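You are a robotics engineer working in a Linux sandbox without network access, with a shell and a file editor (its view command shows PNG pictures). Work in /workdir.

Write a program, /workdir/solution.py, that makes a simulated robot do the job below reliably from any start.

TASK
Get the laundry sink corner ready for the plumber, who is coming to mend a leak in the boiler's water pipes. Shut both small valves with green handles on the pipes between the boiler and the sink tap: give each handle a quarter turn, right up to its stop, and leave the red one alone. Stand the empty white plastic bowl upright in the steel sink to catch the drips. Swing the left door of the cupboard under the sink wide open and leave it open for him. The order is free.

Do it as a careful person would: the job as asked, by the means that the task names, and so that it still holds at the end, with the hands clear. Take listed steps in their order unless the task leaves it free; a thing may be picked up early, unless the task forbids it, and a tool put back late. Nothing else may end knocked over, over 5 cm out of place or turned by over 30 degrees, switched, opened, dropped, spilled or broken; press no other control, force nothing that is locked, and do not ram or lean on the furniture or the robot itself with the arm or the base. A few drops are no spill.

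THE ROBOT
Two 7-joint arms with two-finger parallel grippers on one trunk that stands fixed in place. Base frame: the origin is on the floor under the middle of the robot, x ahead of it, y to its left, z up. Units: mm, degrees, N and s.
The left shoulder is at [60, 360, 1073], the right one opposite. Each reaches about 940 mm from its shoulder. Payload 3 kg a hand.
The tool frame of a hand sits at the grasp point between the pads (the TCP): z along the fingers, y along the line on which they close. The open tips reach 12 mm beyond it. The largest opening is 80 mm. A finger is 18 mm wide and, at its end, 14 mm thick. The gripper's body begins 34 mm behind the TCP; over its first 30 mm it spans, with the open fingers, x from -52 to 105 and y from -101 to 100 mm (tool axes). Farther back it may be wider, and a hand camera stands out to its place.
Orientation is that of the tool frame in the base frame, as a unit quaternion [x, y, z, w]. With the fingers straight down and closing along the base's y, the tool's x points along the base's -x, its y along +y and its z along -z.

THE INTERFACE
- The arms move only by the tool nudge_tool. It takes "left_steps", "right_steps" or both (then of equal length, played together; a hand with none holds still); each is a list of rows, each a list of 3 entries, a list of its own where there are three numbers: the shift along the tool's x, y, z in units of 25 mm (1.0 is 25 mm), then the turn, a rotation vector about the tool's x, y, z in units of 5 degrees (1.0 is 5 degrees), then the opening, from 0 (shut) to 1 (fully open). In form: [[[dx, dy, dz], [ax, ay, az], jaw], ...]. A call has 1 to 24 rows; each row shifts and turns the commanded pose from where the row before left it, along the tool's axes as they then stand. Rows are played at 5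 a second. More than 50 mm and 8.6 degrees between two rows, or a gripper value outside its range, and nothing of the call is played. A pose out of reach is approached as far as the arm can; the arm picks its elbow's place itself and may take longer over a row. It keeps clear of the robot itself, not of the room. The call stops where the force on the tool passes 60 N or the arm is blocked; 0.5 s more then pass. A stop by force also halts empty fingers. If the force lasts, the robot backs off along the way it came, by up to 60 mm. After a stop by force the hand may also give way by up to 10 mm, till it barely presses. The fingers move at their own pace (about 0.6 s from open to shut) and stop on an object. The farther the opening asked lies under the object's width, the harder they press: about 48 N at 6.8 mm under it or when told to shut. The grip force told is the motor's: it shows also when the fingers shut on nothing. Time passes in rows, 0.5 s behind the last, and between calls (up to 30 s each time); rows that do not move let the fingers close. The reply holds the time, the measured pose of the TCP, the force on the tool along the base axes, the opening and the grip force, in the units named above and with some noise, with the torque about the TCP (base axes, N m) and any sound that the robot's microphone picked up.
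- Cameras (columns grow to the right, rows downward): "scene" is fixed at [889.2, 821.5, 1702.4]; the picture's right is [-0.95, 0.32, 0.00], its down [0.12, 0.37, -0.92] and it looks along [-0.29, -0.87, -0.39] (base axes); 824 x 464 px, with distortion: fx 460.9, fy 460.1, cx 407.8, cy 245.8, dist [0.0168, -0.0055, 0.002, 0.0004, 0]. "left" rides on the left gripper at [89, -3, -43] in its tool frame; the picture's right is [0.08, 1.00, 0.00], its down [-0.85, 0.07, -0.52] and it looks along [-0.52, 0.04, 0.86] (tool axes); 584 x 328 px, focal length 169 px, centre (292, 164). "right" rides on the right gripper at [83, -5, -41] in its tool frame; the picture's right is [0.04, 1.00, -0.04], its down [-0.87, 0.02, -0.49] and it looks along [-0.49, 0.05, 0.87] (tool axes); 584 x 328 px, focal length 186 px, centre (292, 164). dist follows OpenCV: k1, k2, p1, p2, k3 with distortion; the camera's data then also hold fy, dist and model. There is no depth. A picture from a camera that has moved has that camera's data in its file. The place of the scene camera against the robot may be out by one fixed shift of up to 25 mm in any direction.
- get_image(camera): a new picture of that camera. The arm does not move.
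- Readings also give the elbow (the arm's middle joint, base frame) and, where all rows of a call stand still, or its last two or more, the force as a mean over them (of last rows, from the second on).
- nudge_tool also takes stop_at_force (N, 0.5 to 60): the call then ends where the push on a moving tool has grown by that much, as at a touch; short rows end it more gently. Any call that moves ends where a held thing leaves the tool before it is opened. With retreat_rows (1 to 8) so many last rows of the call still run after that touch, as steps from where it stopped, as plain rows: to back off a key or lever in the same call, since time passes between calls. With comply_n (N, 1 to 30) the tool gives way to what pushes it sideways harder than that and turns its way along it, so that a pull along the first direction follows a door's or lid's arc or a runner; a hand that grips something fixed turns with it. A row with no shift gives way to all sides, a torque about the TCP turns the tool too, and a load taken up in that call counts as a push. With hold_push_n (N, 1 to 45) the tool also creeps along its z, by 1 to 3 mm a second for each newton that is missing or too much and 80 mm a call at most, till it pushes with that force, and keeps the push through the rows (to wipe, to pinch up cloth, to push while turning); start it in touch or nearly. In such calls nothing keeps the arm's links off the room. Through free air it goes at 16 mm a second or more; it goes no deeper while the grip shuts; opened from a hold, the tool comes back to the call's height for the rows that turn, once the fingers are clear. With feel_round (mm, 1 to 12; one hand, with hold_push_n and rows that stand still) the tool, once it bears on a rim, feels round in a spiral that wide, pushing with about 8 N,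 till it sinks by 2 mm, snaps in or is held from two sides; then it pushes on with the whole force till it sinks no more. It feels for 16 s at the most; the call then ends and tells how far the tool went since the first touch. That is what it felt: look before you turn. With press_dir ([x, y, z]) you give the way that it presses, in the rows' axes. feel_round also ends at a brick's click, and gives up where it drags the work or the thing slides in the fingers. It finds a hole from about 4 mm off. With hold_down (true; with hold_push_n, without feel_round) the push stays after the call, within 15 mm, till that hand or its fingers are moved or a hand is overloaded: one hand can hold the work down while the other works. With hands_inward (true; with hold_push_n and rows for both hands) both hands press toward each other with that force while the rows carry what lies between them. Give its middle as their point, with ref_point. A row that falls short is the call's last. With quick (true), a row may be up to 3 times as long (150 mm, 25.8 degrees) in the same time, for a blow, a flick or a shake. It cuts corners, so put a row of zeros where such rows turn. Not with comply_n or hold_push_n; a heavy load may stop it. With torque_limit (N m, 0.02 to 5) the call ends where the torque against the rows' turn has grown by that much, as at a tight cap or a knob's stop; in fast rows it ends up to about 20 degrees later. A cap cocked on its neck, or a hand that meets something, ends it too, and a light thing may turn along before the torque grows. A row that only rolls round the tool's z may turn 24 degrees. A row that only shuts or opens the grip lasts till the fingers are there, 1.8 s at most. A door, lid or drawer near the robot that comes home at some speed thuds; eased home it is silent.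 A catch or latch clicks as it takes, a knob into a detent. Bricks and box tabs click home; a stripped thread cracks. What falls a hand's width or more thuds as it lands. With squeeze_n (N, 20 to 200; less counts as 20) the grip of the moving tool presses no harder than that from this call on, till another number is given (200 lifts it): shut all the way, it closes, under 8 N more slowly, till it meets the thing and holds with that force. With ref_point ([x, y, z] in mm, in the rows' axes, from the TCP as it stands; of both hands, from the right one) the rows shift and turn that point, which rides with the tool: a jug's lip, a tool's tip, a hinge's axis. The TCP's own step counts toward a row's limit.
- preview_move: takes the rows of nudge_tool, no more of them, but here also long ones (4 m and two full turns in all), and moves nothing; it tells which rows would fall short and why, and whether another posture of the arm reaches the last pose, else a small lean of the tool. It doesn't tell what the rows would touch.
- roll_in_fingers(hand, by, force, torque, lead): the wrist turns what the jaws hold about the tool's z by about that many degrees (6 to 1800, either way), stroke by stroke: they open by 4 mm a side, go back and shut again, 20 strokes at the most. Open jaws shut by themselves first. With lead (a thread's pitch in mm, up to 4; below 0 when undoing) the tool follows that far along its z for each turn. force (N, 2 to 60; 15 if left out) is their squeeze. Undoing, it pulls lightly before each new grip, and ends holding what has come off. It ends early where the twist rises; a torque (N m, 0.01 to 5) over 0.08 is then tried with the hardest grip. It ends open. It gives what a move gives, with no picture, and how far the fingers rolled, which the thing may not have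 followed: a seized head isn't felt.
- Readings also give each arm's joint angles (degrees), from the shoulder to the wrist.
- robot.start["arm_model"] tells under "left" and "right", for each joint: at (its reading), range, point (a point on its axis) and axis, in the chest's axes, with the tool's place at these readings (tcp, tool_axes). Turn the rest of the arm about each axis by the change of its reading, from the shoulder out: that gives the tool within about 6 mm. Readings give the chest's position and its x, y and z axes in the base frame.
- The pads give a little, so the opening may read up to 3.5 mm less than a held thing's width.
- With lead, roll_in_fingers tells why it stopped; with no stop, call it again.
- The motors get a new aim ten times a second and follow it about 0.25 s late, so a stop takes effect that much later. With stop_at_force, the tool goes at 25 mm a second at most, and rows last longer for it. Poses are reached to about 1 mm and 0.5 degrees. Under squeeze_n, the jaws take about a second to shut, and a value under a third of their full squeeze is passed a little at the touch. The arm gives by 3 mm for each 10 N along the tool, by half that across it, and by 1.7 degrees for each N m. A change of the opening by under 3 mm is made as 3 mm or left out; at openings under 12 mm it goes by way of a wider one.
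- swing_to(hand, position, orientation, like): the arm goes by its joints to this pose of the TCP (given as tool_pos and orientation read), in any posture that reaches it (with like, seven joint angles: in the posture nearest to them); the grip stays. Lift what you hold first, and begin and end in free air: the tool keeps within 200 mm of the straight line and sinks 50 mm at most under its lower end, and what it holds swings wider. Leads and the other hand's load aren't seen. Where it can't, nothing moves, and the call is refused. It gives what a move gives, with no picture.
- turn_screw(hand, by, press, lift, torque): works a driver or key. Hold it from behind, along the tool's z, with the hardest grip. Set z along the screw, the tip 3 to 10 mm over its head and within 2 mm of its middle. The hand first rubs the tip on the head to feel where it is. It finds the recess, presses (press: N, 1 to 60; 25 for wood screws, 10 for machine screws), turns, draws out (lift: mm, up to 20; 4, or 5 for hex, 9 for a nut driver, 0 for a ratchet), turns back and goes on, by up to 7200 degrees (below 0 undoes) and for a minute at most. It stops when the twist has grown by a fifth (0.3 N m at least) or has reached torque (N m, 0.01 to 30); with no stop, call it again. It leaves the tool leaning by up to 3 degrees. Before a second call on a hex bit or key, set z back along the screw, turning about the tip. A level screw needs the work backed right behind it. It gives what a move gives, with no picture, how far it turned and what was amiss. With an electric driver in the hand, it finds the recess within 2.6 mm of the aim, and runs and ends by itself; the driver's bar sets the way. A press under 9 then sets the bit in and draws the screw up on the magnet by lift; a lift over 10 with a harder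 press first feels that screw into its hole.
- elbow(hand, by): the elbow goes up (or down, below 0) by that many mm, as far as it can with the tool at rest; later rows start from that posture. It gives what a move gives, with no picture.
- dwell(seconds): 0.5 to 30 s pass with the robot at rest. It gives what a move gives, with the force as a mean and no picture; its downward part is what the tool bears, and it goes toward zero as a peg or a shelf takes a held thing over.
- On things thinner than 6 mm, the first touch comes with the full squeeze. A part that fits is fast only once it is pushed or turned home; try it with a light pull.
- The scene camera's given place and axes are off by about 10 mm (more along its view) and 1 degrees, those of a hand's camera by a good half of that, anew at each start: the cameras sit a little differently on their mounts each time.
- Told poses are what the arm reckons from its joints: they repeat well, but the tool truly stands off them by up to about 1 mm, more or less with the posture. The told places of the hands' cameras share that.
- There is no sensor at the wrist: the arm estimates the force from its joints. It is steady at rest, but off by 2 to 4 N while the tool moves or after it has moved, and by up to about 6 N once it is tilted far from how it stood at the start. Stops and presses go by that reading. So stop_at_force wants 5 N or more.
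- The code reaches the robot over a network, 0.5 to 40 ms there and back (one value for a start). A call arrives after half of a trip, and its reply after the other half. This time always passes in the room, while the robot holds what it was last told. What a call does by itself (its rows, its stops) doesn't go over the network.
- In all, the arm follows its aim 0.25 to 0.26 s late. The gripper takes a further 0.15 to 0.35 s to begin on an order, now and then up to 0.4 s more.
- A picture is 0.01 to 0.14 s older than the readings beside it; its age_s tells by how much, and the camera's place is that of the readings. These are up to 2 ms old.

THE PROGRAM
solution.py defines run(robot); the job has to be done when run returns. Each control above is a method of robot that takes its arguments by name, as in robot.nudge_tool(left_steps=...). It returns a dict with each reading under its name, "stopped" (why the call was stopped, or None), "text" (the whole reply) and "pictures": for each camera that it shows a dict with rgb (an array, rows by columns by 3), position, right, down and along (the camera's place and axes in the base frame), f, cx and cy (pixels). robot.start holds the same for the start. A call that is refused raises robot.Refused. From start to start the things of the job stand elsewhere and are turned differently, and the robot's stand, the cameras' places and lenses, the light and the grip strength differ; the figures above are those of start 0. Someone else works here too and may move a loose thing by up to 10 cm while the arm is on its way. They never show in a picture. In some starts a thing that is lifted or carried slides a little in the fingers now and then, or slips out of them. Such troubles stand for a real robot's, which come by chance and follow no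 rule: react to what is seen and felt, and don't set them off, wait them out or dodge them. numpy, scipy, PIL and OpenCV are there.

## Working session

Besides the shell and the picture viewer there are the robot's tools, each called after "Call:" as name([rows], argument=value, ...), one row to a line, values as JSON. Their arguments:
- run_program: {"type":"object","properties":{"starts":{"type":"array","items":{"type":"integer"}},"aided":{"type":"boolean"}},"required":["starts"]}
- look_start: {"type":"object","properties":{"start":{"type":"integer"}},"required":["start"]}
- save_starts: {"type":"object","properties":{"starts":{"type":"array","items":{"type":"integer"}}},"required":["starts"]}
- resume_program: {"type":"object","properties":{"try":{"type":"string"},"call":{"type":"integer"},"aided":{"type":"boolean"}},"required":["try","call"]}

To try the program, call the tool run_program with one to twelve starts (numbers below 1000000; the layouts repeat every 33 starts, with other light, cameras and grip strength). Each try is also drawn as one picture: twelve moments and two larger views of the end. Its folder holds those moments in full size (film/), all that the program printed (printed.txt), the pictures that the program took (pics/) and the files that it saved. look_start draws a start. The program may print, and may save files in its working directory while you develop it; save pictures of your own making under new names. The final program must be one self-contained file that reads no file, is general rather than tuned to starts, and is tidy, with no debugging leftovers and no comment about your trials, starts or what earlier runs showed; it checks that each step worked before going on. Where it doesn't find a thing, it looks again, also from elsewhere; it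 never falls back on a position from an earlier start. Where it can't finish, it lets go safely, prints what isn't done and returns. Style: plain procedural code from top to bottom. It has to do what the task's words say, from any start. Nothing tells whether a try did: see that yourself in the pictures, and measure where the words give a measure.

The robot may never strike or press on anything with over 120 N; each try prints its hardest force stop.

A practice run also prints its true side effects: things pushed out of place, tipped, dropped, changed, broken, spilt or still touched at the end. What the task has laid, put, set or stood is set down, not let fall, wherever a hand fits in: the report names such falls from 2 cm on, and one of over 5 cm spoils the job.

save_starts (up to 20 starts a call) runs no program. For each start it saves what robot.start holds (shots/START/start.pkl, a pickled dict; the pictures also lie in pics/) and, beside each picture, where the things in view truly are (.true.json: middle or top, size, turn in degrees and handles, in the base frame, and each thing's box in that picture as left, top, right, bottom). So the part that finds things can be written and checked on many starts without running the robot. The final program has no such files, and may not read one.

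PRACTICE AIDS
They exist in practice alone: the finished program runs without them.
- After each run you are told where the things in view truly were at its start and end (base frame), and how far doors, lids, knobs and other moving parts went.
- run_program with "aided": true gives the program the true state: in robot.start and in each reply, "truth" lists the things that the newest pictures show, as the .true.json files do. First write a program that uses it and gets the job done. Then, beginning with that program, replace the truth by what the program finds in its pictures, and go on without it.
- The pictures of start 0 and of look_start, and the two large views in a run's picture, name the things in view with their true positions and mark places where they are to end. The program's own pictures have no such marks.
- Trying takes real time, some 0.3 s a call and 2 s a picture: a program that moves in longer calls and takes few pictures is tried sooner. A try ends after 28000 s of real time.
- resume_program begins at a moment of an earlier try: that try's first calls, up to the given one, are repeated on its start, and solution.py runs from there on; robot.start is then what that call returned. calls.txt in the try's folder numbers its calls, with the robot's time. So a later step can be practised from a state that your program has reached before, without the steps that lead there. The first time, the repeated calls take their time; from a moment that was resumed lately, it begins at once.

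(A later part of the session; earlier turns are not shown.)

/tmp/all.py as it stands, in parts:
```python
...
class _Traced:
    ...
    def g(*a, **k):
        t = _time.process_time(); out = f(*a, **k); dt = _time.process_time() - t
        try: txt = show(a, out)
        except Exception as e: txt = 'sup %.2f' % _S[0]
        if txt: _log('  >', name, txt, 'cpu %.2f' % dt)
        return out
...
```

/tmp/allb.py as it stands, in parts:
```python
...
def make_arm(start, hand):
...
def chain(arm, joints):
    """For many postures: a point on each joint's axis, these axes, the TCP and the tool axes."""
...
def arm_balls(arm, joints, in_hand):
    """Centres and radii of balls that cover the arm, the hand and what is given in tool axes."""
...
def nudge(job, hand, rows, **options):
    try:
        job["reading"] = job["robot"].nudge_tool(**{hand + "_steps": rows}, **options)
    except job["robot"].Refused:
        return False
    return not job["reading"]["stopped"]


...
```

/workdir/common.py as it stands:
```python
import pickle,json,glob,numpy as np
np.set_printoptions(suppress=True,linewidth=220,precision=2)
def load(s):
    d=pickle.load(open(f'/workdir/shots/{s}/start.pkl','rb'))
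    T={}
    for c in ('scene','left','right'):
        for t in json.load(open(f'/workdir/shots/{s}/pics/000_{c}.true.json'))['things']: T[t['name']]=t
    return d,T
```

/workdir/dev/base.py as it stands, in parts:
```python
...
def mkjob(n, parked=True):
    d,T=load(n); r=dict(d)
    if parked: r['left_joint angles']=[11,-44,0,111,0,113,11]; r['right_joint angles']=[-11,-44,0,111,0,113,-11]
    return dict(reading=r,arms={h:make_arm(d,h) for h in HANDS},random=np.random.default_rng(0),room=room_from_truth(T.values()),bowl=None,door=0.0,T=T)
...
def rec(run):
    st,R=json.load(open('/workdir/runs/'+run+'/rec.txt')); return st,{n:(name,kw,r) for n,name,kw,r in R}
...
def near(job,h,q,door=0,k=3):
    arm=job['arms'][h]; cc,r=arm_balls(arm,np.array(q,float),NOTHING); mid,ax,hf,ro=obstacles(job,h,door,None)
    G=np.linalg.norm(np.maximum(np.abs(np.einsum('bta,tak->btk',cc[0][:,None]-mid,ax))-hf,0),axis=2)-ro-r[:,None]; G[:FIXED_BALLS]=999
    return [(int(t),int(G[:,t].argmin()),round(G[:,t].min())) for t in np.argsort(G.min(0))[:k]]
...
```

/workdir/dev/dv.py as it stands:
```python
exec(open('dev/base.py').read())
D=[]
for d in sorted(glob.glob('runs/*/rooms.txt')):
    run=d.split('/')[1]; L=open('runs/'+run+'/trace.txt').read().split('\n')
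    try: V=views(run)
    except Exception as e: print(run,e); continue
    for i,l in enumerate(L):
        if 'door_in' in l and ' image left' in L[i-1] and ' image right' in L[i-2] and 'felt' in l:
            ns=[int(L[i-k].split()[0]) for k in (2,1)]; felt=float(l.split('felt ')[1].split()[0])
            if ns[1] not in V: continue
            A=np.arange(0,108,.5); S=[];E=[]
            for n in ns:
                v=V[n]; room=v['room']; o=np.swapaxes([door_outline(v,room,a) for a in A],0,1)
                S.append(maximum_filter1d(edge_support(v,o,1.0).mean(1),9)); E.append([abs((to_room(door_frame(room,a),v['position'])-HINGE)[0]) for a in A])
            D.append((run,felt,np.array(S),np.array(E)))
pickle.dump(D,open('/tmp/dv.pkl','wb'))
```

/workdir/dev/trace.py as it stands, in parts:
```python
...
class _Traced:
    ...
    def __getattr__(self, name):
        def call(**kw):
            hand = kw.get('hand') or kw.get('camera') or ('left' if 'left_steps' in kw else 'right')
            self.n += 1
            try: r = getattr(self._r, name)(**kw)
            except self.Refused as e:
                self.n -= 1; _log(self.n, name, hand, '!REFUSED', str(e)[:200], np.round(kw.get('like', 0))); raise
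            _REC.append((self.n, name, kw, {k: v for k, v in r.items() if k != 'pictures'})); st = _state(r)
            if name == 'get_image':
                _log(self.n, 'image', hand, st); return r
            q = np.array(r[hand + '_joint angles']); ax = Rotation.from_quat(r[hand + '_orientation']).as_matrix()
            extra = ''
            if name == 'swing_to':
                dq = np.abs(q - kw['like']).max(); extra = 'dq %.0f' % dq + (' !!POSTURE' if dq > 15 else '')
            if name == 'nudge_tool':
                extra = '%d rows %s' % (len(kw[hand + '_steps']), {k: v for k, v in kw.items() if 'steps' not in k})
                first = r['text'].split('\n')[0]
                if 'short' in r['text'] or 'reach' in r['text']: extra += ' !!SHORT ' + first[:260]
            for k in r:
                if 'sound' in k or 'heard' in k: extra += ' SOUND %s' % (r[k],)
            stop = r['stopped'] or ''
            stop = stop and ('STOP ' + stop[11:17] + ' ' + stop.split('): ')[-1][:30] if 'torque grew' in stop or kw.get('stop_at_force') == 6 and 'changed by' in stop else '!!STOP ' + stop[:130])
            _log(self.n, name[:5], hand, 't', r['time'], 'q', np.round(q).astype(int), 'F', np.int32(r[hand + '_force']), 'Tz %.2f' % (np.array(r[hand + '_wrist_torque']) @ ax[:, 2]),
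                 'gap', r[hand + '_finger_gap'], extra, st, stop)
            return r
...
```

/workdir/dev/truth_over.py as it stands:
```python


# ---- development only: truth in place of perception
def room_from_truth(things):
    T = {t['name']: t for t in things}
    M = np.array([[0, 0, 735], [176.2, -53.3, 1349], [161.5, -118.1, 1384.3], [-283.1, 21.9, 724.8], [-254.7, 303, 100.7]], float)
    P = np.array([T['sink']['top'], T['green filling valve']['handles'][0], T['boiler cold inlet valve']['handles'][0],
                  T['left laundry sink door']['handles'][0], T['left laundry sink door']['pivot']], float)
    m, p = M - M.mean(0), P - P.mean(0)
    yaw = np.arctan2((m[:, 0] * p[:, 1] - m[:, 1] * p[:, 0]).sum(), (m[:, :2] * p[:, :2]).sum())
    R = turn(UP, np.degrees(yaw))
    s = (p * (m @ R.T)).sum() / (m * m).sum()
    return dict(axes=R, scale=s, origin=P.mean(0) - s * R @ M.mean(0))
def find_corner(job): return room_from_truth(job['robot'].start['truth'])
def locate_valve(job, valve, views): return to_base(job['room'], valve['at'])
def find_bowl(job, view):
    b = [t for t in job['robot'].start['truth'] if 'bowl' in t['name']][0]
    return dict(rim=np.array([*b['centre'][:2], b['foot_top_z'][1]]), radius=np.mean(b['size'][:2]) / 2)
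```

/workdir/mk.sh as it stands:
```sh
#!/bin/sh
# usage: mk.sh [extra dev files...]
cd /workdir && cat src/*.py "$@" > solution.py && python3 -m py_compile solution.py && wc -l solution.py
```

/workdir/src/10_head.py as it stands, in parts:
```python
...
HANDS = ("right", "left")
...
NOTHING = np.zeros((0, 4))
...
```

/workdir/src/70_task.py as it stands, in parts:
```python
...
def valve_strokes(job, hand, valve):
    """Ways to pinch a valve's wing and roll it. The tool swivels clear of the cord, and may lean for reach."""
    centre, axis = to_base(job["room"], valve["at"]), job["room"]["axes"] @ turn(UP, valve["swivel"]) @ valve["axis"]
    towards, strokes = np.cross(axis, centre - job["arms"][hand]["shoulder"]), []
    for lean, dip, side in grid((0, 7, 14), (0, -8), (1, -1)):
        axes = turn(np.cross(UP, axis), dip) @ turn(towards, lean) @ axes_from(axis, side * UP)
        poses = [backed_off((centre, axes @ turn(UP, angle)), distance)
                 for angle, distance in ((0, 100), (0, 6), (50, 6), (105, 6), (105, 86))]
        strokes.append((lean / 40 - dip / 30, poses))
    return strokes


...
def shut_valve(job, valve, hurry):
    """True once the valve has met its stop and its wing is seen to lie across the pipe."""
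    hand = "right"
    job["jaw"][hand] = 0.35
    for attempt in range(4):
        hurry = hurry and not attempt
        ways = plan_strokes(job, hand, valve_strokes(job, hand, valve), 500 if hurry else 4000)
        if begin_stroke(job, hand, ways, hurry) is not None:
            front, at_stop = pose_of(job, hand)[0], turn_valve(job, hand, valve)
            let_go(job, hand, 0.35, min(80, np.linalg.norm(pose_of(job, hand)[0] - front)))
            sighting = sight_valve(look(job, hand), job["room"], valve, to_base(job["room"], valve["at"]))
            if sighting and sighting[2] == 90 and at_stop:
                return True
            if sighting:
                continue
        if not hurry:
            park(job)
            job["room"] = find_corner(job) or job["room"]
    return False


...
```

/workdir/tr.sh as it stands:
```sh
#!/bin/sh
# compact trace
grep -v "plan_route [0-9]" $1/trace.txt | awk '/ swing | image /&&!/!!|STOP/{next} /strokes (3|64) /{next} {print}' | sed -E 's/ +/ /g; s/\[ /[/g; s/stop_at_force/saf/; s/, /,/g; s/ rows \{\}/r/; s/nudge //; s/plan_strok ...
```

Call:
run_program(starts=[16,8], aided=true)

```text
start 16: the program ran to its end; ended at 32 s after 29 calls; force stops 0; side effects: none; picture: runs/023_start16/film.png
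truly, at the start (base frame, mm): green filling valve middle [584.0, -746.0, 1413.0], turned to 90.0 degrees (shut 0.0, open 90.0); boiler cold inlet valve middle [525.0, -780.0, 1450.0], turned to 90.0 degrees (shut 0.0, open 90.0); white plastic bowl middle [813.0, -121.0, 974.0], turned 94.0 degrees; sink top [504.0, -568.0, 769.0], turned 131.0 degrees; left laundry sink door middle [445.0, -276.0, 504.0], turned to 0.0 degrees (shut 0.0, open 105.0)
truly, at the end (base frame, mm): green filling valve middle [584.0, -746.0, 1413.0], turned to -0.0 degrees (shut 0.0, open 90.0); boiler cold inlet valve middle [525.0, -780.0, 1450.0], turned to -0.0 degrees (shut 0.0, open 90.0); white plastic bowl middle [813.0, -121.0, 974.0], turned 94.0 degrees; sink top [504.0, -568.0, 769.0], turned 131.0 degrees; left laundry sink door middle [445.0, -276.0, 504.0], turned to 0.0 degrees (shut 0.0, open 105.0); heating flow valve middle [660.0, -800.0, 1473.0], turned to 90.0 degrees (shut 0.0, open 90.0); swan neck spout middle [589.0, -794.0, 1232.0], turned to 0.0 degrees (shut -40.0, open 40.0); checked dish cloth middle [623.0, -845.0, 1246.0], its own corners [[665.0, -874.0, 1163.0], [611.0, -809.0, 1164.0], [588.0, -824.0, 1202.0], [632.0, -895.0, 1198.0]], 21% lying open; rubber glove middle [501.0, -863.0, 1163.0], turned -139.0 degrees; cold tap middle [556.0, -878.0, 1082.0], turned to 0.0 degrees (shut 0.0, open 80.0); hot tap middle [677.0, -772.0, 1082.0], turned to 0.0 degrees (shut 0.0, open 80.0); wall soap dispenser lid middle [886.0, -669.0, 1282.0], turned to -0.0 degrees (shut 0.0, open 70.0)
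truly, parts that move: green filling valve turns from 0 (shut) to 90 (open) degrees: 90 at the start, -0 to 90 on the way, -0 at the end; boiler cold inlet valve turns from 0 (shut) to 90 (open) degrees: 90 at the start, -0 to 90 on the way, -0 at the end; left laundry sink door turns from 0 (shut) to 105 (open) degrees: 0 at the start, 0 to 0 on the way, 0 at the end; heating flow valve turns from 0 (shut) to 90 (open) degrees: 90 at the start, 90 to 90 on the way, 90 at the end; swan neck spout turns from -40 (shut) to 40 (open) degrees: 0 at the start, 0 to 0 on the way, 0 at the end; wall soap dispenser lid turns from 0 (shut) to 70 (open) degrees: -0 at the start, -0 to -0 on the way, -0 at the end; hot tap turns from 0 (shut) to 80 (open) degrees: 0 at the start, 0 to 0 on the way, 0 at the end; soap dispenser button slides from 0 (shut) to 11 (open) mm: -0 at the start, -0 to -0 on the way, -0 at the end

start 8: the program ran to its end; ended at 31 s after 29 calls; force stops 0; side effects: none; picture: runs/023_start8/film.png
truly, at the start (base frame, mm): green filling valve middle [599.0, -716.0, 1359.0], turned to 90.0 degrees (shut 0.0, open 90.0); boiler cold inlet valve middle [547.0, -755.0, 1394.0], turned to 90.0 degrees (shut 0.0, open 90.0); white plastic bowl middle [812.0, -4.0, 939.0], turned 141.0 degrees; sink top [504.0, -556.0, 743.0], turned 138.0 degrees; left laundry sink door middle [415.0, -286.0, 490.0], turned to 0.0 degrees (shut 0.0, open 105.0)
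truly, at the end (base frame, mm): green filling valve middle [599.0, -716.0, 1359.0], turned to -0.0 degrees (shut 0.0, open 90.0); boiler cold inlet valve middle [547.0, -755.0, 1394.0], turned to -0.0 degrees (shut 0.0, open 90.0); white plastic bowl middle [812.0, -4.0, 939.0], turned 141.0 degrees; sink top [504.0, -556.0, 743.0], turned 138.0 degrees; left laundry sink door middle [415.0, -286.0, 490.0], turned to 0.0 degrees (shut 0.0, open 105.0); heating flow valve middle [677.0, -758.0, 1416.0], turned to 90.0 degrees (shut 0.0, open 90.0); boiler cord middle [353.0, -852.0, 1314.0]; swan neck spout middle [610.0, -760.0, 1186.0], turned to 0.0 degrees (shut -40.0, open 40.0); checked dish cloth middle [648.0, -806.0, 1200.0], its own corners [[691.0, -828.0, 1120.0], [631.0, -774.0, 1121.0], [612.0, -790.0, 1157.0], [662.0, -853.0, 1154.0]], 22% lying open; rubber glove middle [534.0, -836.0, 1120.0], turned -132.0 degrees; cold tap middle [588.0, -845.0, 1043.0], turned to 0.0 degrees (shut 0.0, open 80.0); hot tap middle [691.0, -730.0, 1043.0], turned to 0.0 degrees (shut 0.0, open 80.0); wall soap dispenser lid middle [877.0, -609.0, 1234.0], turned to -0.0 degrees (shut 0.0, open 70.0); boiler control flap middle [483.0, -621.0, 1828.0], turned to 0.0 degrees (shut 0.0, open 150.0)
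truly, parts that move: green filling valve turns from 0 (shut) to 90 (open) degrees: 90 at the start, 0 to 90 on the way, -0 at the end; boiler cold inlet valve turns from 0 (shut) to 90 (open) degrees: 90 at the start, -0 to 90 on the way, -0 at the end; left laundry sink door turns from 0 (shut) to 105 (open) degrees: 0 at the start, 0 to 0 on the way, 0 at the end; heating flow valve turns from 0 (shut) to 90 (open) degrees: 90 at the start, 90 to 90 on the way, 90 at the end; swan neck spout turns from -40 (shut) to 40 (open) degrees: 0 at the start, 0 to 0 on the way, 0 at the end; wall soap dispenser lid turns from 0 (shut) to 70 (open) degrees: -0 at the start, -0 to -0 on the way, -0 at the end; hot tap turns from 0 (shut) to 80 (open) degrees: 0 at the start, 0 to 0 on the way, 0 at the end; soap dispenser button slides from 0 (shut) to 10 (open) mm: -0 at the start, -0 to -0 on the way, -0 at the end
```

```bash
cd /workdir && for s in 16 8; do ./tr.sh runs/023_start$s 200 | grep -A2 -E "torque_limit" | grep -v '^--' | sed -E 's/q \[[^]]*\] F \[[^]]*\]//; s/the torque.*//; s/right //; s/12 rows .torque_limit//' | cut -c1-100; done
```

```text
9 t 10.2  Tz 0.10 gap 13.7 : 0.4} [0.8,90.0,0.0] STOP row 5 
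10 t 11.7  Tz -0.71 gap 13.7 5 rows {squeeze_n: 20} [-0.0,90.0,0.0] 
11 t 13.3  Tz -0.04 gap 27.7 1r [-0.0,90.0,0.0] 
25 t 28.1  Tz -0.14 gap 13.9 : 0.4} [-0.0,0.7,0.0] STOP row 4 
26 t 29.6  Tz -0.77 gap 14.2 5 rows {squeeze_n: 20} [-0.0,-0.0,0.0] 
27 t 30.6  Tz -0.31 gap 28.3 1r [-0.0,-0.0,0.0] 
9 t 10.0  Tz -0.29 gap 13.2 : 0.4} [0.0,90.0,0.0] STOP row 3 
10 t 11.7  Tz -0.92 gap 13.2 6 rows {squeeze_n: 20} [-0.0,90.0,0.0] 
11 t 12.8  Tz -0.03 gap 28.4 1r [-0.0,90.0,0.0] 
25 t 27.2  Tz 0.10 gap 13.2 : 0.4} [-0.0,0.7,0.0] STOP row 4 
26 t 28.8  Tz -0.48 gap 13.6 5 rows {squeeze_n: 20} [-0.0,-0.0,0.0] 
27 t 29.7  Tz 0.02 gap 27.6 1r [-0.0,-0.0,0.0] 
```

```bash
cd /workdir && ./mk.sh dev/trace.py && cat > st.sh <<'E'
#!/bin/bash
for d in runs/$1_*; do echo "${d##*start} t1 $(grep torque_limit $d/trace.txt | head -1 | awk '{print $5}') tq $(grep -c torque_limit $d/trace.txt) B $(grep bowl_in $d/trace.txt | awk '{printf "%s ",$4}')S $(grep sink_in $d/trace.txt | awk '{printf "%s ",$4}')H $(grep handle_in $d/trace.txt | awk '{printf "%s ",$4}')ref $(grep -c REFUSED $d/trace.txt) D $(grep door_in $d/trace.txt | tail -n +2 | awk '{printf "%s/%.0f/%s ",$4,$6,$8}')" | sed 's/\b0\././g; s/None/-/g'; done
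E
chmod +x st.sh
```

```text
1059 solution.py
```

Call:
run_program(starts=[205,212,215,219,220,221,225,226,228,214,224,216])

```text
start 205: the program ran to its end; ended at 164 s after 103 calls; force stops 0; side effects: none; picture: runs/024_start205/film.png
truly, at the start (base frame, mm): green filling valve middle [638.0, -722.0, 1413.0], turned to 90.0 degrees (shut 0.0, open 90.0); boiler cold inlet valve middle [585.0, -764.0, 1450.0], turned to 90.0 degrees (shut 0.0, open 90.0); white plastic bowl middle [756.0, 8.0, 975.0], turned -48.0 degrees; sink top [531.0, -559.0, 771.0], turned 140.0 degrees; left laundry sink door middle [427.0, -282.0, 508.0], turned to 0.0 degrees (shut 0.0, open 105.0)
truly, at the end (base frame, mm): green filling valve middle [638.0, -722.0, 1413.0], turned to -0.0 degrees (shut 0.0, open 90.0); boiler cold inlet valve middle [585.0, -764.0, 1450.0], turned to -0.0 degrees (shut 0.0, open 90.0); white plastic bowl middle [530.0, -554.0, 809.0], turned -49.0 degrees; sink top [531.0, -559.0, 771.0], turned 140.0 degrees; left laundry sink door middle [417.0, -17.0, 508.0], turned to 102.2 degrees (shut 0.0, open 105.0)
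truly, parts that move: green filling valve turns from 0 (shut) to 90 (open) degrees: 90 at the start, -0 to 90 on the way, -0 at the end; boiler cold inlet valve turns from 0 (shut) to 90 (open) degrees: 90 at the start, -0 to 90 on the way, -0 at the end; left laundry sink door turns from 0 (shut) to 105 (open) degrees: 0 at the start, 0 to 102.2 on the way, 102.2 at the end; heating flow valve turns from 0 (shut) to 90 (open) degrees: 90 at the start, 90 to 90 on the way, 90 at the end; swan neck spout turns from -40 (shut) to 40 (open) degrees: 0 at the start, 0 to 0 on the way, 0 at the end; wall soap dispenser lid turns from 0 (shut) to 70 (open) degrees: -0 at the start, -0 to -0 on the way, -0 at the end; hot tap turns from 0 (shut) to 80 (open) degrees: 0 at the start, 0 to 0 on the way, 0 at the end; soap dispenser button slides from 0 (shut) to 11 (open) mm: -0 at the start, -0 to -0 on the way, -0 at the end

start 212: the program ran to its end; ended at 176 s after 110 calls; force stops 0; side effects: none; picture: runs/024_start212/film.png
truly, at the start (base frame, mm): green filling valve middle [625.0, -700.0, 1373.0], turned to 90.0 degrees (shut 0.0, open 90.0); boiler cold inlet valve middle [572.0, -740.0, 1409.0], turned to 90.0 degrees (shut 0.0, open 90.0); white plastic bowl middle [811.0, 74.0, 946.0], turned -123.0 degrees; sink top [525.0, -538.0, 745.0], turned 139.0 degrees; left laundry sink door middle [430.0, -264.0, 486.0], turned to 0.0 degrees (shut 0.0, open 105.0)
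truly, at the end (base frame, mm): green filling valve middle [625.0, -700.0, 1373.0], turned to -0.0 degrees (shut 0.0, open 90.0); boiler cold inlet valve middle [572.0, -740.0, 1409.0], turned to -0.0 degrees (shut 0.0, open 90.0); white plastic bowl middle [524.0, -531.0, 783.0], turned -121.0 degrees; sink top [525.0, -538.0, 745.0], turned 139.0 degrees; left laundry sink door middle [425.0, -6.0, 486.0], turned to 101.5 degrees (shut 0.0, open 105.0); boiler cord middle [375.0, -842.0, 1327.0]
truly, parts that move: green filling valve turns from 0 (shut) to 90 (open) degrees: 90 at the start, 0 to 90 on the way, -0 at the end; boiler cold inlet valve turns from 0 (shut) to 90 (open) degrees: 90 at the start, -0 to 90 on the way, -0 at the end; left laundry sink door turns from 0 (shut) to 105 (open) degrees: 0 at the start, 0 to 101.5 on the way, 101.5 at the end; heating flow valve turns from 0 (shut) to 90 (open) degrees: 90 at the start, 90 to 90 on the way, 90 at the end; swan neck spout turns from -40 (shut) to 40 (open) degrees: 0 at the start, 0 to 0 on the way, 0 at the end; wall soap dispenser lid turns from 0 (shut) to 70 (open) degrees: -0 at the start, -0 to -0 on the way, -0 at the end; hot tap turns from 0 (shut) to 80 (open) degrees: 0 at the start, 0 to 0 on the way, 0 at the end; soap dispenser button slides from 0 (shut) to 10 (open) mm: -0 at the start, -0 to -0 on the way, -0 at the end

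start 215: the program ran to its end; ended at 176 s after 112 calls; force stops 0; side effects: none; picture: runs/024_start215/film.png
truly, at the start (base frame, mm): green filling valve middle [599.0, -736.0, 1352.0], turned to 90.0 degrees (shut 0.0, open 90.0); boiler cold inlet valve middle [547.0, -774.0, 1387.0], turned to 90.0 degrees (shut 0.0, open 90.0); white plastic bowl middle [862.0, 72.0, 933.0], turned -45.0 degrees; sink top [505.0, -574.0, 736.0], turned 137.0 degrees; left laundry sink door middle [419.0, -303.0, 483.0], turned to 0.0 degrees (shut 0.0, open 105.0)
truly, at the end (base frame, mm): green filling valve middle [599.0, -736.0, 1352.0], turned to -0.0 degrees (shut 0.0, open 90.0); boiler cold inlet valve middle [547.0, -774.0, 1387.0], turned to -0.0 degrees (shut 0.0, open 90.0); white plastic bowl middle [503.0, -570.0, 774.0], turned -44.0 degrees; sink top [505.0, -574.0, 736.0], turned 137.0 degrees; left laundry sink door middle [416.0, -53.0, 483.0], turned to 99.8 degrees (shut 0.0, open 105.0)
truly, parts that move: green filling valve turns from 0 (shut) to 90 (open) degrees: 90 at the start, -0 to 90 on the way, -0 at the end; boiler cold inlet valve turns from 0 (shut) to 90 (open) degrees: 90 at the start, -0 to 90 on the way, -0 at the end; left laundry sink door turns from 0 (shut) to 105 (open) degrees: 0 at the start, 0 to 99.8 on the way, 99.8 at the end; heating flow valve turns from 0 (shut) to 90 (open) degrees: 90 at the start, 90 to 90 on the way, 90 at the end; swan neck spout turns from -40 (shut) to 40 (open) degrees: 0 at the start, 0 to 0 on the way, 0 at the end; wall soap dispenser lid turns from 0 (shut) to 70 (open) degrees: -0 at the start, -0 to -0 on the way, -0 at the end; hot tap turns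 from 0 (shut) to 80 (open) degrees: 0 at the start, 0 to 0 on the way, 0 at the end; soap dispenser button slides from 0 (shut) to 10 (open) mm: -0 at the start, -0 to -0 on the way, -0 at the end

start 219: the program ran to its end; ended at 186 s after 123 calls; force stops 0; side effects: none; picture: runs/024_start219/film.png
truly, at the start (base frame, mm): green filling valve middle [575.0, -723.0, 1366.0], turned to 90.0 degrees (shut 0.0, open 90.0); boiler cold inlet valve middle [520.0, -759.0, 1402.0], turned to 90.0 degrees (shut 0.0, open 90.0); white plastic bowl middle [797.0, -49.0, 944.0], turned 169.0 degrees; sink top [487.0, -557.0, 745.0], turned 135.0 degrees; left laundry sink door middle [412.0, -280.0, 490.0], turned to 0.0 degrees (shut 0.0, open 105.0)
truly, at the end (base frame, mm): green filling valve middle [575.0, -723.0, 1366.0], turned to -0.0 degrees (shut 0.0, open 90.0); boiler cold inlet valve middle [520.0, -759.0, 1402.0], turned to -0.0 degrees (shut 0.0, open 90.0); white plastic bowl middle [487.0, -566.0, 783.0], turned 161.0 degrees; sink top [487.0, -557.0, 745.0], turned 135.0 degrees; left laundry sink door middle [423.0, -27.0, 490.0], turned to 100.9 degrees (shut 0.0, open 105.0); boiler cord middle [320.0, -847.0, 1320.0]
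truly, parts that move: green filling valve turns from 0 (shut) to 90 (open) degrees: 90 at the start, 0 to 90 on the way, -0 at the end; boiler cold inlet valve turns from 0 (shut) to 90 (open) degrees: 90 at the start, 0 to 90 on the way, -0 at the end; left laundry sink door turns from 0 (shut) to 105 (open) degrees: 0 at the start, 0 to 100.9 on the way, 100.9 at the end; heating flow valve turns from 0 (shut) to 90 (open) degrees: 90 at the start, 90 to 90 on the way, 90 at the end; swan neck spout turns from -40 (shut) to 40 (open) degrees: 0 at the start, 0 to 0 on the way, 0 at the end; wall soap dispenser lid turns from 0 (shut) to 70 (open) degrees: -0 at the start, -0 to -0 on the way, -0 at the end; hot tap turns from 0 (shut) to 80 (open) degrees: 0 at the start, 0 to 0 on the way, 0 at the end; cold tap turns from 0 (shut) to 80 (open) degrees: 0 at the start, 0 to 0 on the way, 0 at the end

start 220: the program ran to its end; ended at 176 s after 113 calls; force stops 0; side effects: none; picture: runs/024_start220/film.png
truly, at the start (base frame, mm): green filling valve middle [593.0, -676.0, 1367.0], turned to 90.0 degrees (shut 0.0, open 90.0); boiler cold inlet valve middle [540.0, -714.0, 1403.0], turned to 90.0 degrees (shut 0.0, open 90.0); white plastic bowl middle [816.0, 82.0, 946.0], turned -69.0 degrees; sink top [498.0, -514.0, 750.0], turned 138.0 degrees; left laundry sink door middle [411.0, -242.0, 496.0], turned to 0.0 degrees (shut 0.0, open 105.0)
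truly, at the end (base frame, mm): green filling valve middle [593.0, -676.0, 1367.0], turned to -0.0 degrees (shut 0.0, open 90.0); boiler cold inlet valve middle [540.0, -714.0, 1403.0], turned to -0.0 degrees (shut 0.0, open 90.0); white plastic bowl middle [504.0, -525.0, 786.0], turned -81.0 degrees; sink top [498.0, -514.0, 750.0], turned 138.0 degrees; left laundry sink door middle [412.0, 11.0, 496.0], turned to 101.5 degrees (shut 0.0, open 105.0); boiler cord middle [345.0, -809.0, 1322.0]
truly, parts that move: green filling valve turns from 0 (shut) to 90 (open) degrees: 90 at the start, -0 to 90 on the way, -0 at the end; boiler cold inlet valve turns from 0 (shut) to 90 (open) degrees: 90 at the start, -0 to 90 on the way, -0 at the end; left laundry sink door turns from 0 (shut) to 105 (open) degrees: 0 at the start, 0 to 101.5 on the way, 101.5 at the end; heating flow valve turns from 0 (shut) to 90 (open) degrees: 90 at the start, 90 to 90 on the way, 90 at the end; swan neck spout turns from -40 (shut) to 40 (open) degrees: 0 at the start, 0 to 0 on the way, 0 at the end; wall soap dispenser lid turns from 0 (shut) to 70 (open) degrees: -0 at the start, -0 to -0 on the way, -0 at the end; hot tap turns from 0 (shut) to 80 (open) degrees: 0 at the start, 0 to 0 on the way, 0 at the end; soap dispenser button slides from 0 (shut) to 10 (open) mm: -0 at the start, -0 to -0 on the way, -0 at the end

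start 221: the program ran to its end; ended at 165 s after 104 calls; force stops 0; side effects: none; picture: runs/024_start221/film.png
truly, at the start (base frame, mm): green filling valve middle [691.0, -661.0, 1370.0], turned to 90.0 degrees (shut 0.0, open 90.0); boiler cold inlet valve middle [641.0, -702.0, 1406.0], turned to 90.0 degrees (shut 0.0, open 90.0); white plastic bowl middle [793.0, -113.0, 946.0], turned -36.0 degrees; sink top [586.0, -504.0, 746.0], turned 141.0 degrees; left laundry sink door middle [481.0, -236.0, 490.0], turned to 0.0 degrees (shut 0.0, open 105.0)
truly, at the end (base frame, mm): green filling valve middle [691.0, -661.0, 1370.0], turned to -0.0 degrees (shut 0.0, open 90.0); boiler cold inlet valve middle [641.0, -702.0, 1406.0], turned to -0.0 degrees (shut 0.0, open 90.0); white plastic bowl middle [594.0, -508.0, 785.0], turned -42.0 degrees; sink top [586.0, -504.0, 746.0], turned 141.0 degrees; left laundry sink door middle [467.0, 21.0, 490.0], turned to 101.8 degrees (shut 0.0, open 105.0); boiler cord middle [450.0, -811.0, 1324.0]
truly, parts that move: green filling valve turns from 0 (shut) to 90 (open) degrees: 90 at the start, -0 to 90 on the way, -0 at the end; boiler cold inlet valve turns from 0 (shut) to 90 (open) degrees: 90 at the start, -0 to 90 on the way, -0 at the end; left laundry sink door turns from 0 (shut) to 105 (open) degrees: 0 at the start, 0 to 101.8 on the way, 101.8 at the end; heating flow valve turns from 0 (shut) to 90 (open) degrees: 90 at the start, 90 to 90 on the way, 90 at the end; swan neck spout turns from -40 (shut) to 40 (open) degrees: 0 at the start, 0 to 0 on the way, 0 at the end; wall soap dispenser lid turns from 0 (shut) to 70 (open) degrees: -0 at the start, -0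 to -0 on the way, -0 at the end; hot tap turns from 0 (shut) to 80 (open) degrees: 0 at the start, 0 to 0 on the way, 0 at the end; soap dispenser button slides from 0 (shut) to 10 (open) mm: -0 at the start, -0 to -0 on the way, -0 at the end

start 225: the program ran to its end; ended at 185 s after 115 calls; force stops 0; side effects: none; picture: runs/024_start225/film.png
truly, at the start (base frame, mm): green filling valve middle [701.0, -740.0, 1431.0], turned to 90.0 degrees (shut 0.0, open 90.0); boiler cold inlet valve middle [647.0, -781.0, 1468.0], turned to 90.0 degrees (shut 0.0, open 90.0); white plastic bowl middle [845.0, -84.0, 991.0], turned 105.0 degrees; sink top [598.0, -573.0, 784.0], turned 139.0 degrees; left laundry sink door middle [501.0, -290.0, 519.0], turned to 0.0 degrees (shut 0.0, open 105.0)
truly, at the end (base frame, mm): green filling valve middle [701.0, -740.0, 1431.0], turned to 0.5 degrees (shut 0.0, open 90.0); boiler cold inlet valve middle [647.0, -781.0, 1468.0], turned to -0.0 degrees (shut 0.0, open 90.0); white plastic bowl middle [585.0, -572.0, 824.0], turned 137.0 degrees; sink top [598.0, -573.0, 784.0], turned 139.0 degrees; left laundry sink door middle [493.0, -28.0, 519.0], turned to 99.5 degrees (shut 0.0, open 105.0)
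truly, parts that move: green filling valve turns from 0 (shut) to 90 (open) degrees: 90 at the start, 0.5 to 90 on the way, 0.5 at the end; boiler cold inlet valve turns from 0 (shut) to 90 (open) degrees: 90 at the start, -0 to 90 on the way, -0 at the end; left laundry sink door turns from 0 (shut) to 105 (open) degrees: 0 at the start, 0 to 99.5 on the way, 99.5 at the end; heating flow valve turns from 0 (shut) to 90 (open) degrees: 90 at the start, 90 to 90 on the way, 90 at the end; swan neck spout turns from -40 (shut) to 40 (open) degrees: 0 at the start, 0 to 0 on the way, 0 at the end; wall soap dispenser lid turns from 0 (shut) to 70 (open) degrees: -0 at the start, -0 to -0 on the way, -0 at the end; hot tap turns from 0 (shut) to 80 (open) degrees: 0 at the start, 0 to 0 on the way, 0 at the end; soap dispenser button slides from 0 (shut) to 11 (open) mm: -0 at the start, -0 to -0 on the way, -0 at the end

start 226: the program ran to its end; ended at 190 s after 150 calls; force stops 0; side effects: none; picture: runs/024_start226/film.png
truly, at the start (base frame, mm): green filling valve middle [591.0, -786.0, 1412.0], turned to 90.0 degrees (shut 0.0, open 90.0); boiler cold inlet valve middle [535.0, -823.0, 1449.0], turned to 90.0 degrees (shut 0.0, open 90.0); white plastic bowl middle [831.0, -132.0, 978.0], turned -57.0 degrees; sink top [500.0, -614.0, 772.0], turned 135.0 degrees; left laundry sink door middle [422.0, -329.0, 510.0], turned to 0.0 degrees (shut 0.0, open 105.0)
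truly, at the end (base frame, mm): green filling valve middle [591.0, -786.0, 1412.0], turned to -0.0 degrees (shut 0.0, open 90.0); boiler cold inlet valve middle [535.0, -823.0, 1449.0], turned to -0.0 degrees (shut 0.0, open 90.0); white plastic bowl middle [503.0, -615.0, 813.0], turned -60.0 degrees; sink top [500.0, -614.0, 772.0], turned 135.0 degrees; left laundry sink door middle [433.0, -68.0, 510.0], turned to 101.1 degrees (shut 0.0, open 105.0)
truly, parts that move: green filling valve turns from 0 (shut) to 90 (open) degrees: 90 at the start, -0 to 90 on the way, -0 at the end; boiler cold inlet valve turns from 0 (shut) to 90 (open) degrees: 90 at the start, -0 to 90 on the way, -0 at the end; left laundry sink door turns from 0 (shut) to 105 (open) degrees: 0 at the start, 0 to 101.1 on the way, 101.1 at the end; heating flow valve turns from 0 (shut) to 90 (open) degrees: 90 at the start, 90 to 90 on the way, 90 at the end; swan neck spout turns from -40 (shut) to 40 (open) degrees: 0 at the start, 0 to 0 on the way, 0 at the end; wall soap dispenser lid turns from 0 (shut) to 70 (open) degrees: -0 at the start, -0 to -0 on the way, -0 at the end; hot tap turns from 0 (shut) to 80 (open) degrees: 0 at the start, 0 to 0 on the way, 0 at the end; soap dispenser button slides from 0 (shut) to 11 (open) mm: -0 at the start, -0 to -0 on the way, -0 at the end

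start 228: the program ran to its end; ended at 171 s after 111 calls; force stops 0; side effects: none; picture: runs/024_start228/film.png
truly, at the start (base frame, mm): green filling valve middle [624.0, -666.0, 1384.0], turned to 90.0 degrees (shut 0.0, open 90.0); boiler cold inlet valve middle [571.0, -707.0, 1421.0], turned to 90.0 degrees (shut 0.0, open 90.0); white plastic bowl middle [660.0, -51.0, 953.0], turned -104.0 degrees; sink top [521.0, -504.0, 752.0], turned 139.0 degrees; left laundry sink door middle [423.0, -229.0, 492.0], turned to 0.0 degrees (shut 0.0, open 105.0)
truly, at the end (base frame, mm): green filling valve middle [624.0, -666.0, 1384.0], turned to -0.0 degrees (shut 0.0, open 90.0); boiler cold inlet valve middle [571.0, -707.0, 1421.0], turned to -0.0 degrees (shut 0.0, open 90.0); white plastic bowl middle [530.0, -513.0, 789.0], turned -109.0 degrees; sink top [521.0, -504.0, 752.0], turned 139.0 degrees; left laundry sink door middle [412.0, 28.0, 492.0], turned to 100.2 degrees (shut 0.0, open 105.0); boiler cord middle [375.0, -812.0, 1338.0]
truly, parts that move: green filling valve turns from 0 (shut) to 90 (open) degrees: 90 at the start, -0 to 90 on the way, -0 at the end; boiler cold inlet valve turns from 0 (shut) to 90 (open) degrees: 90 at the start, -0 to 90 on the way, -0 at the end; left laundry sink door turns from 0 (shut) to 105 (open) degrees: 0 at the start, 0 to 100.2 on the way, 100.2 at the end; heating flow valve turns from 0 (shut) to 90 (open) degrees: 90 at the start, 90 to 90 on the way, 90 at the end; swan neck spout turns from -40 (shut) to 40 (open) degrees: 0 at the start, 0 to 0 on the way, 0 at the end; wall soap dispenser lid turns from 0 (shut) to 70 (open) degrees: -0 at the start, -0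 to -0 on the way, -0 at the end; hot tap turns from 0 (shut) to 80 (open) degrees: 0 at the start, 0 to 0 on the way, 0 at the end; soap dispenser button slides from 0 (shut) to 11 (open) mm: -0 at the start, -0 to -0 on the way, -0 at the end

start 214: the program ran to its end; ended at 170 s after 113 calls; force stops 0; side effects: none; picture: runs/024_start214/film.png
truly, at the start (base frame, mm): green filling valve middle [584.0, -746.0, 1413.0], turned to 90.0 degrees (shut 0.0, open 90.0); boiler cold inlet valve middle [525.0, -780.0, 1450.0], turned to 90.0 degrees (shut 0.0, open 90.0); white plastic bowl middle [813.0, -121.0, 974.0], turned 94.0 degrees; sink top [504.0, -568.0, 769.0], turned 131.0 degrees; left laundry sink door middle [445.0, -276.0, 504.0], turned to 0.0 degrees (shut 0.0, open 105.0)
truly, at the end (base frame, mm): green filling valve middle [584.0, -746.0, 1413.0], turned to -0.0 degrees (shut 0.0, open 90.0); boiler cold inlet valve middle [525.0, -780.0, 1450.0], turned to -0.0 degrees (shut 0.0, open 90.0); white plastic bowl middle [511.0, -565.0, 808.0], turned 119.0 degrees; sink top [504.0, -568.0, 769.0], turned 131.0 degrees; left laundry sink door middle [471.0, -16.0, 504.0], turned to 99.9 degrees (shut 0.0, open 105.0); boiler cord middle [311.0, -856.0, 1365.0]
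truly, parts that move: green filling valve turns from 0 (shut) to 90 (open) degrees: 90 at the start, -0 to 90 on the way, -0 at the end; boiler cold inlet valve turns from 0 (shut) to 90 (open) degrees: 90 at the start, -0 to 90 on the way, -0 at the end; left laundry sink door turns from 0 (shut) to 105 (open) degrees: 0 at the start, 0 to 99.9 on the way, 99.9 at the end; heating flow valve turns from 0 (shut) to 90 (open) degrees: 90 at the start, 90 to 90 on the way, 90 at the end; swan neck spout turns from -40 (shut) to 40 (open) degrees: 0 at the start, 0 to 0 on the way, 0 at the end; wall soap dispenser lid turns from 0 (shut) to 70 (open) degrees: -0 at the start, -0 to -0 on the way, -0 at the end; hot tap turns from 0 (shut) to 80 (open) degrees: 0 at the start, 0 to 0 on the way, 0 at the end; soap dispenser button slides from 0 (shut) to 11 (open) mm: -0 at the start, -0 to -0 on the way, -0 at the end

start 224: the program ran to its end; ended at 206 s after 137 calls; force stops 0; side effects: none; picture: runs/024_start224/film.png
truly, at the start (base frame, mm): green filling valve middle [840.0, -592.0, 1245.0], turned to 90.0 degrees (shut 0.0, open 90.0); boiler cold inlet valve middle [822.0, -649.0, 1278.0], turned to 90.0 degrees (shut 0.0, open 90.0); white plastic bowl middle [546.0, -39.0, 860.0], turned 49.0 degrees; sink top [680.0, -527.0, 679.0], turned 175.0 degrees; left laundry sink door middle [466.0, -378.0, 446.0], turned to 0.0 degrees (shut 0.0, open 105.0)
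truly, at the end (base frame, mm): green filling valve middle [840.0, -592.0, 1245.0], turned to -0.0 degrees (shut 0.0, open 90.0); boiler cold inlet valve middle [822.0, -649.0, 1278.0], turned to -0.0 degrees (shut 0.0, open 90.0); white plastic bowl middle [684.0, -519.0, 713.0], turned 51.0 degrees; sink top [680.0, -527.0, 679.0], turned 175.0 degrees; left laundry sink door middle [324.0, -198.0, 446.0], turned to 99.5 degrees (shut 0.0, open 105.0)
truly, parts that move: green filling valve turns from 0 (shut) to 90 (open) degrees: 90 at the start, -0 to 90 on the way, -0 at the end; boiler cold inlet valve turns from 0 (shut) to 90 (open) degrees: 90 at the start, -0 to 90 on the way, -0 at the end; left laundry sink door turns from 0 (shut) to 105 (open) degrees: 0 at the start, 0 to 99.5 on the way, 99.5 at the end; heating flow valve turns from 0 (shut) to 90 (open) degrees: 90 at the start, 90 to 90 on the way, 90 at the end; swan neck spout turns from -40 (shut) to 40 (open) degrees: 0 at the start, 0 to 0 on the way, 0 at the end; wall soap dispenser lid turns from 0 (shut) to 70 (open) degrees: -0 at the start, -0 to -0 on the way, -0 at the end; hot tap turns from 0 (shut) to 80 (open) degrees: 0 at the start, 0 to 0 on the way, 0 at the end; soap dispenser button slides from 0 (shut) to 9 (open) mm: -0 at the start, -0 to -0 on the way, -0 at the end
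32 swing !!POSTURE

start 216: the program ran to its end; ended at 172 s after 110 calls; force stops 0; side effects: none; picture: runs/024_start216/film.png
truly, at the start (base frame, mm): green filling valve middle [596.0, -626.0, 1251.0], turned to 90.0 degrees (shut 0.0, open 90.0); boiler cold inlet valve middle [548.0, -663.0, 1283.0], turned to 90.0 degrees (shut 0.0, open 90.0); white plastic bowl middle [752.0, 68.0, 862.0], turned 154.0 degrees; sink top [503.0, -480.0, 680.0], turned 139.0 degrees; left laundry sink door middle [414.0, -232.0, 445.0], turned to 0.0 degrees (shut 0.0, open 105.0); boiler control flap middle [485.0, -540.0, 1686.0], turned to 0.0 degrees (shut 0.0, open 150.0)
truly, at the end (base frame, mm): green filling valve middle [596.0, -626.0, 1251.0], turned to -0.0 degrees (shut 0.0, open 90.0); boiler cold inlet valve middle [548.0, -663.0, 1283.0], turned to -0.0 degrees (shut 0.0, open 90.0); white plastic bowl middle [514.0, -480.0, 714.0], turned 150.0 degrees; sink top [503.0, -480.0, 680.0], turned 139.0 degrees; left laundry sink door middle [405.0, 1.0, 445.0], turned to 100.7 degrees (shut 0.0, open 105.0); boiler control flap middle [485.0, -540.0, 1686.0], turned to 0.0 degrees (shut 0.0, open 150.0); boiler cord middle [371.0, -758.0, 1209.0]; heating flow valve middle [669.0, -663.0, 1304.0], turned to 90.0 degrees (shut 0.0, open 90.0)
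truly, parts that move: green filling valve turns from 0 (shut) to 90 (open) degrees: 90 at the start, -0 to 90 on the way, -0 at the end; boiler cold inlet valve turns from 0 (shut) to 90 (open) degrees: 90 at the start, -0 to 90 on the way, -0 at the end; left laundry sink door turns from 0 (shut) to 105 (open) degrees: 0 at the start, 0 to 100.7 on the way, 100.7 at the end; boiler control flap turns from 0 (shut) to 150 (open) degrees: 0 at the start, 0 to 0 on the way, 0 at the end; heating flow valve turns from 0 (shut) to 90 (open) degrees: 90 at the start, 90 to 90 on the way, 90 at the end; swan neck spout turns from -40 (shut) to 40 (open) degrees: 0 at the start, 0 to 0 on the way, 0 at the end; wall soap dispenser lid turns from 0 (shut) to 70 (open) degrees: -0 at the start, -0 to -0 on the way, -0 at the end; hot tap turns from 0 (shut) to 80 (open) degrees: 0 at the start, 0 to 0 on the way, 0 at the end
84 nudge !!SHORT time: 120.6
```

```bash
cd /workdir && ./st.sh 024
```

```text
205 t1 11.1 tq 2 B .76 .79 .70 .69 S .75 H .70 .73 ref 0 D -/21/.13 101.2/100/.73 
212 t1 9.9 tq 2 B .64 .82 .73 .68 S .65 H .74 .68 ref 0 D -/21/.11 101.8/100/.71 
214 t1 10.9 tq 2 B .68 .82 .85 .85 .84 .70 S .70 H .75 .76 ref 0 D -/21/.35 99.2/100/.70 
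215 t1 11.9 tq 2 B .65 .84 .76 .69 S .73 H .64 .64 ref 0 D -/21/.14 100.8/100/.74 
216 t1 10.4 tq 2 B .74 .75 .61 .64 S .69 H .60 .61 ref 0 D -/21/.11 101.0/100/.73 
219 t1 10.4 tq 2 B .88 .77 .60 .76 .73 .73 S .70 H .52 .52 ref 0 D -/20/.17 100.0/100/.66 
220 t1 11.4 tq 2 B .80 .76 .69 .77 S .66 H .57 .55 ref 0 D -/21/.17 102.2/100/.81 
221 t1 11.6 tq 2 B .86 .88 .78 .64 S .79 H .84 .83 ref 0 D -/21/.13 101.0/100/.72 
224 t1 11.4 tq 2 B .85 .83 .73 .74 S .72 H .75 .80 ref 0 D -/21/.16 41.2/38/.66 98.8/100/.64 
225 t1 10.0 tq 2 B .70 .82 .53 .92 .68 .70 S .68 H .75 .77 ref 0 D -/21/.14 99.8/100/.66 
226 t1 10.6 tq 2 B .82 .85 .65 .76 S .76 H .63 .61 ref 24 D -/21/.12 101.2/100/.74 
228 t1 11.3 tq 2 B .71 .82 .67 .64 S .80 H .57 .57 ref 0 D -/21/.10 100.2/100/.82 
```

```bash
cd /workdir && python3 dev/dv.py; python3 - <<'E'
import pickle,numpy as np
D=pickle.load(open('/tmp/dv.pkl','rb')); A=np.arange(0,108,.5); print(len(D))
for lo,hi in ((-1,5),(5,30),(30,85),(85,110)):
    tr=[];fa=[]
    for run,felt,S,E in D:
        if lo<felt<=hi:
            s=S.min(0); tr.append(s[abs(A-felt)<5].max()); fa.append(s[(abs(A-felt)>12)&(A>=40)].max())
    print(lo,hi,len(tr),'true',np.sort(tr)[:4].round(2),'false>=40',np.sort(fa)[-3:].round(2))
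E
grep -v "plan_route [0-9]\| image " runs/024_start226/trace.txt | sed -E 's/ +/ /g; s/\[ /[/g; s/ cpu.*//; s/F \[.*gap/gap/; s/plan_strokes //; s/it found no way there; nothing moved//' | cut -c1-130 | grep -B3 -A3 REFUSED | awk 'NR<=16 || NR%4==0' | head -40
```

```text
133
-1 5 43 true [0.18 0.21 0.21 0.22] false>=40 [0.07 0.08 0.08]
5 30 40 true [0.28 0.29 0.43 0.44] false>=40 [0.13 0.16 0.17]
30 85 14 true [0.47 0.58 0.63 0.63] false>=40 [0.23 0.23 0.3 ]
85 110 36 true [0.44 0.45 0.46 0.47] false>=40 [0.14 0.2  0.24]
70 swing right t 99.8 q [34 -21 31 119 -45 89 -37] gap 40.0 dq 1 
71 swing right t 101.0 q [32 -5 26 134 -55 85 -25] gap 40.0 dq 1 
72 swing right t 102.2 q [29 12 23 148 -66 82 -12] gap 40.0 dq 3 
72 swing_to right !REFUSED  [32. 28. 13. 162. -76. 77. -0.]
73 swing right t 103.2 q [31 20 18 155 -70 79 -6] gap 40.0 dq 1 
73 swing_to right !REFUSED  [32. 28. 13. 162. -76. 77. -0.]
74 swing right t 104.1 q [31 24 16 159 -73 78 -3] gap 40.0 dq 1 
74 swing_to right !REFUSED  [32. 28. 13. 162. -76. 77. -0.]
74 swing_to right !REFUSED  [32. 28. 13. 162. -76. 77. -0.]
74 swing_to right !REFUSED  [32. 28. 13. 162. -76. 77. -0.]
74 swing_to right !REFUSED  [32. 28. 13. 162. -76. 77. -0.]
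74 swing_to right !REFUSED  [53. 27. -5. 163. -71. 68. -3.]
75 swing right t 105.3 q [42 26 6 161 -72 73 -3] gap 40.0 dq 0 
75 swing_to right !REFUSED  [53. 27. -5. 163. -71. 68. -3.]
76 swing right t 106.3 q [48 27 0 162 -71 70 -2] gap 40.0 dq 1 
76 swing_to right !REFUSED  [53. 27. -5. 163. -71. 68. -3.]
77 swing right t 107.3 q [45 29 0 158 -66 76 -1] gap 40.0 dq 1 
79 swing right t 109.5 q [23 32 19 160 -76 83 0] gap 40.0 dq 1 
79 swing_to right !REFUSED  [18. 32. 24. 161. -77. 85. 1.]
82 swing_to right !REFUSED  [74. 29. -21. 164. -65. 59. -6.]
83 swing_to right !REFUSED  [74. 29. -21. 164. -65. 59. -6.]
85 swing right t 117.2 q [64 18 3 148 -91 77 -51] gap 40.0 dq 0 
```

```bash
cd /workdir && cat > dev/ref.py <<'E'
exec(open('dev/base.py').read())
ref=[];acc=[]
for d in sorted(glob.glob('runs/*/rec.txt')):
    run=d.split('/')[1]
    try: st,R=rec(run)
    except Exception: continue
    arms={h:make_arm(st,h) for h in HANDS}
    for n,(name,kw,r) in R.items():
        if name=='swing_to': acc.append((run,arms,kw['hand'],np.array(r[kw['hand']+'_joint angles']),r))
        if name=='nudge_tool' and "robot's body" in r['text']:
            h='left' if 'left_steps' in kw else 'right'; ref.append((run+'N',arms,h,np.array(r[h+'_joint angles']),r))
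    for l in open('runs/'+run+'/trace.txt'):
        if 'REFUSED' in l and 'swing' in l:
            q=np.array([float(x) for x in l[l.rindex('[')+1:l.rindex(']')].split()])
            if not any(x[0]==run and np.abs(x[3]-q)[:6].max()<15 for x in ref): ref.append((run,arms,l.split()[2],q,R[int(l.split()[0])][2]))
def gaps(x):
    run,arms,h,q,r=x; c,rad=arm_balls(arms[h],q,NOTHING); c=c[0]
    G=np.linalg.norm(c[9:,None]-c[None,:4],axis=2)-rad[9:,None]-rad[:4]; i,j=np.unravel_index(G.argmin(),G.shape)
    if 'left_joint angles' not in r: return int(G.min()),i+9,j,None
    return int(G.min()),i+9,j,near(dict(reading=r,arms=arms,room=None),h,q,0,1)[0]
for x in ref: print(x[0][4:],x[2][0],x[3].astype(int).tolist(),*gaps(x), (chain(x[1][x[2]],x[3])[0][0,5]-x[1][x[2]]['shoulder']).astype(int))
G=[gaps(x) for x in acc]
print('acc own',[(g[0],int(g[1]),int(g[2])) for g in sorted(G,key=lambda g:g[0])[:12]])
print('acc obs',sorted(g[3] for g in G if g[3])[:25])
E
python3 dev/ref.py
```

```text
start3N l [43, 60, 29, 89, -115, 18, 98] 323 9 2 (3, 20, -3) [ 237 -544 -153]
start3N l [32, 64, 43, 93, -120, 27, 91] 307 9 2 (3, 20, -3) [ 233 -532 -151]
start6 l [22, 73, 61, 98, -123, 45, 84] 290 9 2 (3, 20, -8) [ 212 -533 -119]
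start110 r [63, -81, -92, 163, -99, 80, -1] 10 10 3 (0, 21, 208) [ 255 -101  -13]
start123N r [18, 38, 18, 153, -63, 79, -16] 14 21 0 (0, 19, 36) [ 205  180 -185]
start125 r [56, -26, -90, 164, -78, 25, -147] 7 10 3 (0, 23, 219) [ 229 -138  -27]
start158 r [52, -20, -94, 163, -108, 14, -33] 15 10 3 (0, 21, 156) [ 209 -174  -31]
start158 r [50, -17, -89, 162, -88, 16, -92] 14 10 3 (0, 21, 218) [ 221 -170  -21]
start226 r [32, 28, 13, 162, -76, 77, 0] 16 19 0 (0, 19, 49) [ 161  174 -148]
start226 r [53, 27, -5, 163, -71, 68, -3] 13 19 0 (0, 19, 49) [ 157  169 -147]
start226 r [8, 34, 33, 162, -81, 89, 2] 8 19 0 (0, 19, 45) [ 158  176 -150]
start226 r [74, 29, -21, 164, -65, 59, -6] 8 19 0 (0, 19, 46) [ 148  169 -147]
acc own [(0, 11, 1), (1, 11, 1), (3, 11, 1), (4, 11, 1), (11, 20, 0), (13, 19, 0), (14, 19, 0), (15, 10, 3), (15, 10, 3), (16, 19, 0), (16, 11, 1), (16, 19, 0)]
acc obs [(0, 4, 289), (0, 4, 301), (0, 4, 302), (0, 4, 308), (0, 4, 308), (0, 4, 308), (0, 4, 309), (0, 4, 309), (0, 4, 309), (0, 4, 309), (0, 4, 310), (0, 4, 311), (0, 4, 323), (0, 4, 325), (0, 4, 326), (0, 4, 326), (0, 4, 326), (0, 4, 327), (0, 4, 327), (0, 4, 328), (0, 4, 329), (0, 4, 329), (0, 4, 330), (0, 4, 330), (0, 4, 331)]
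```

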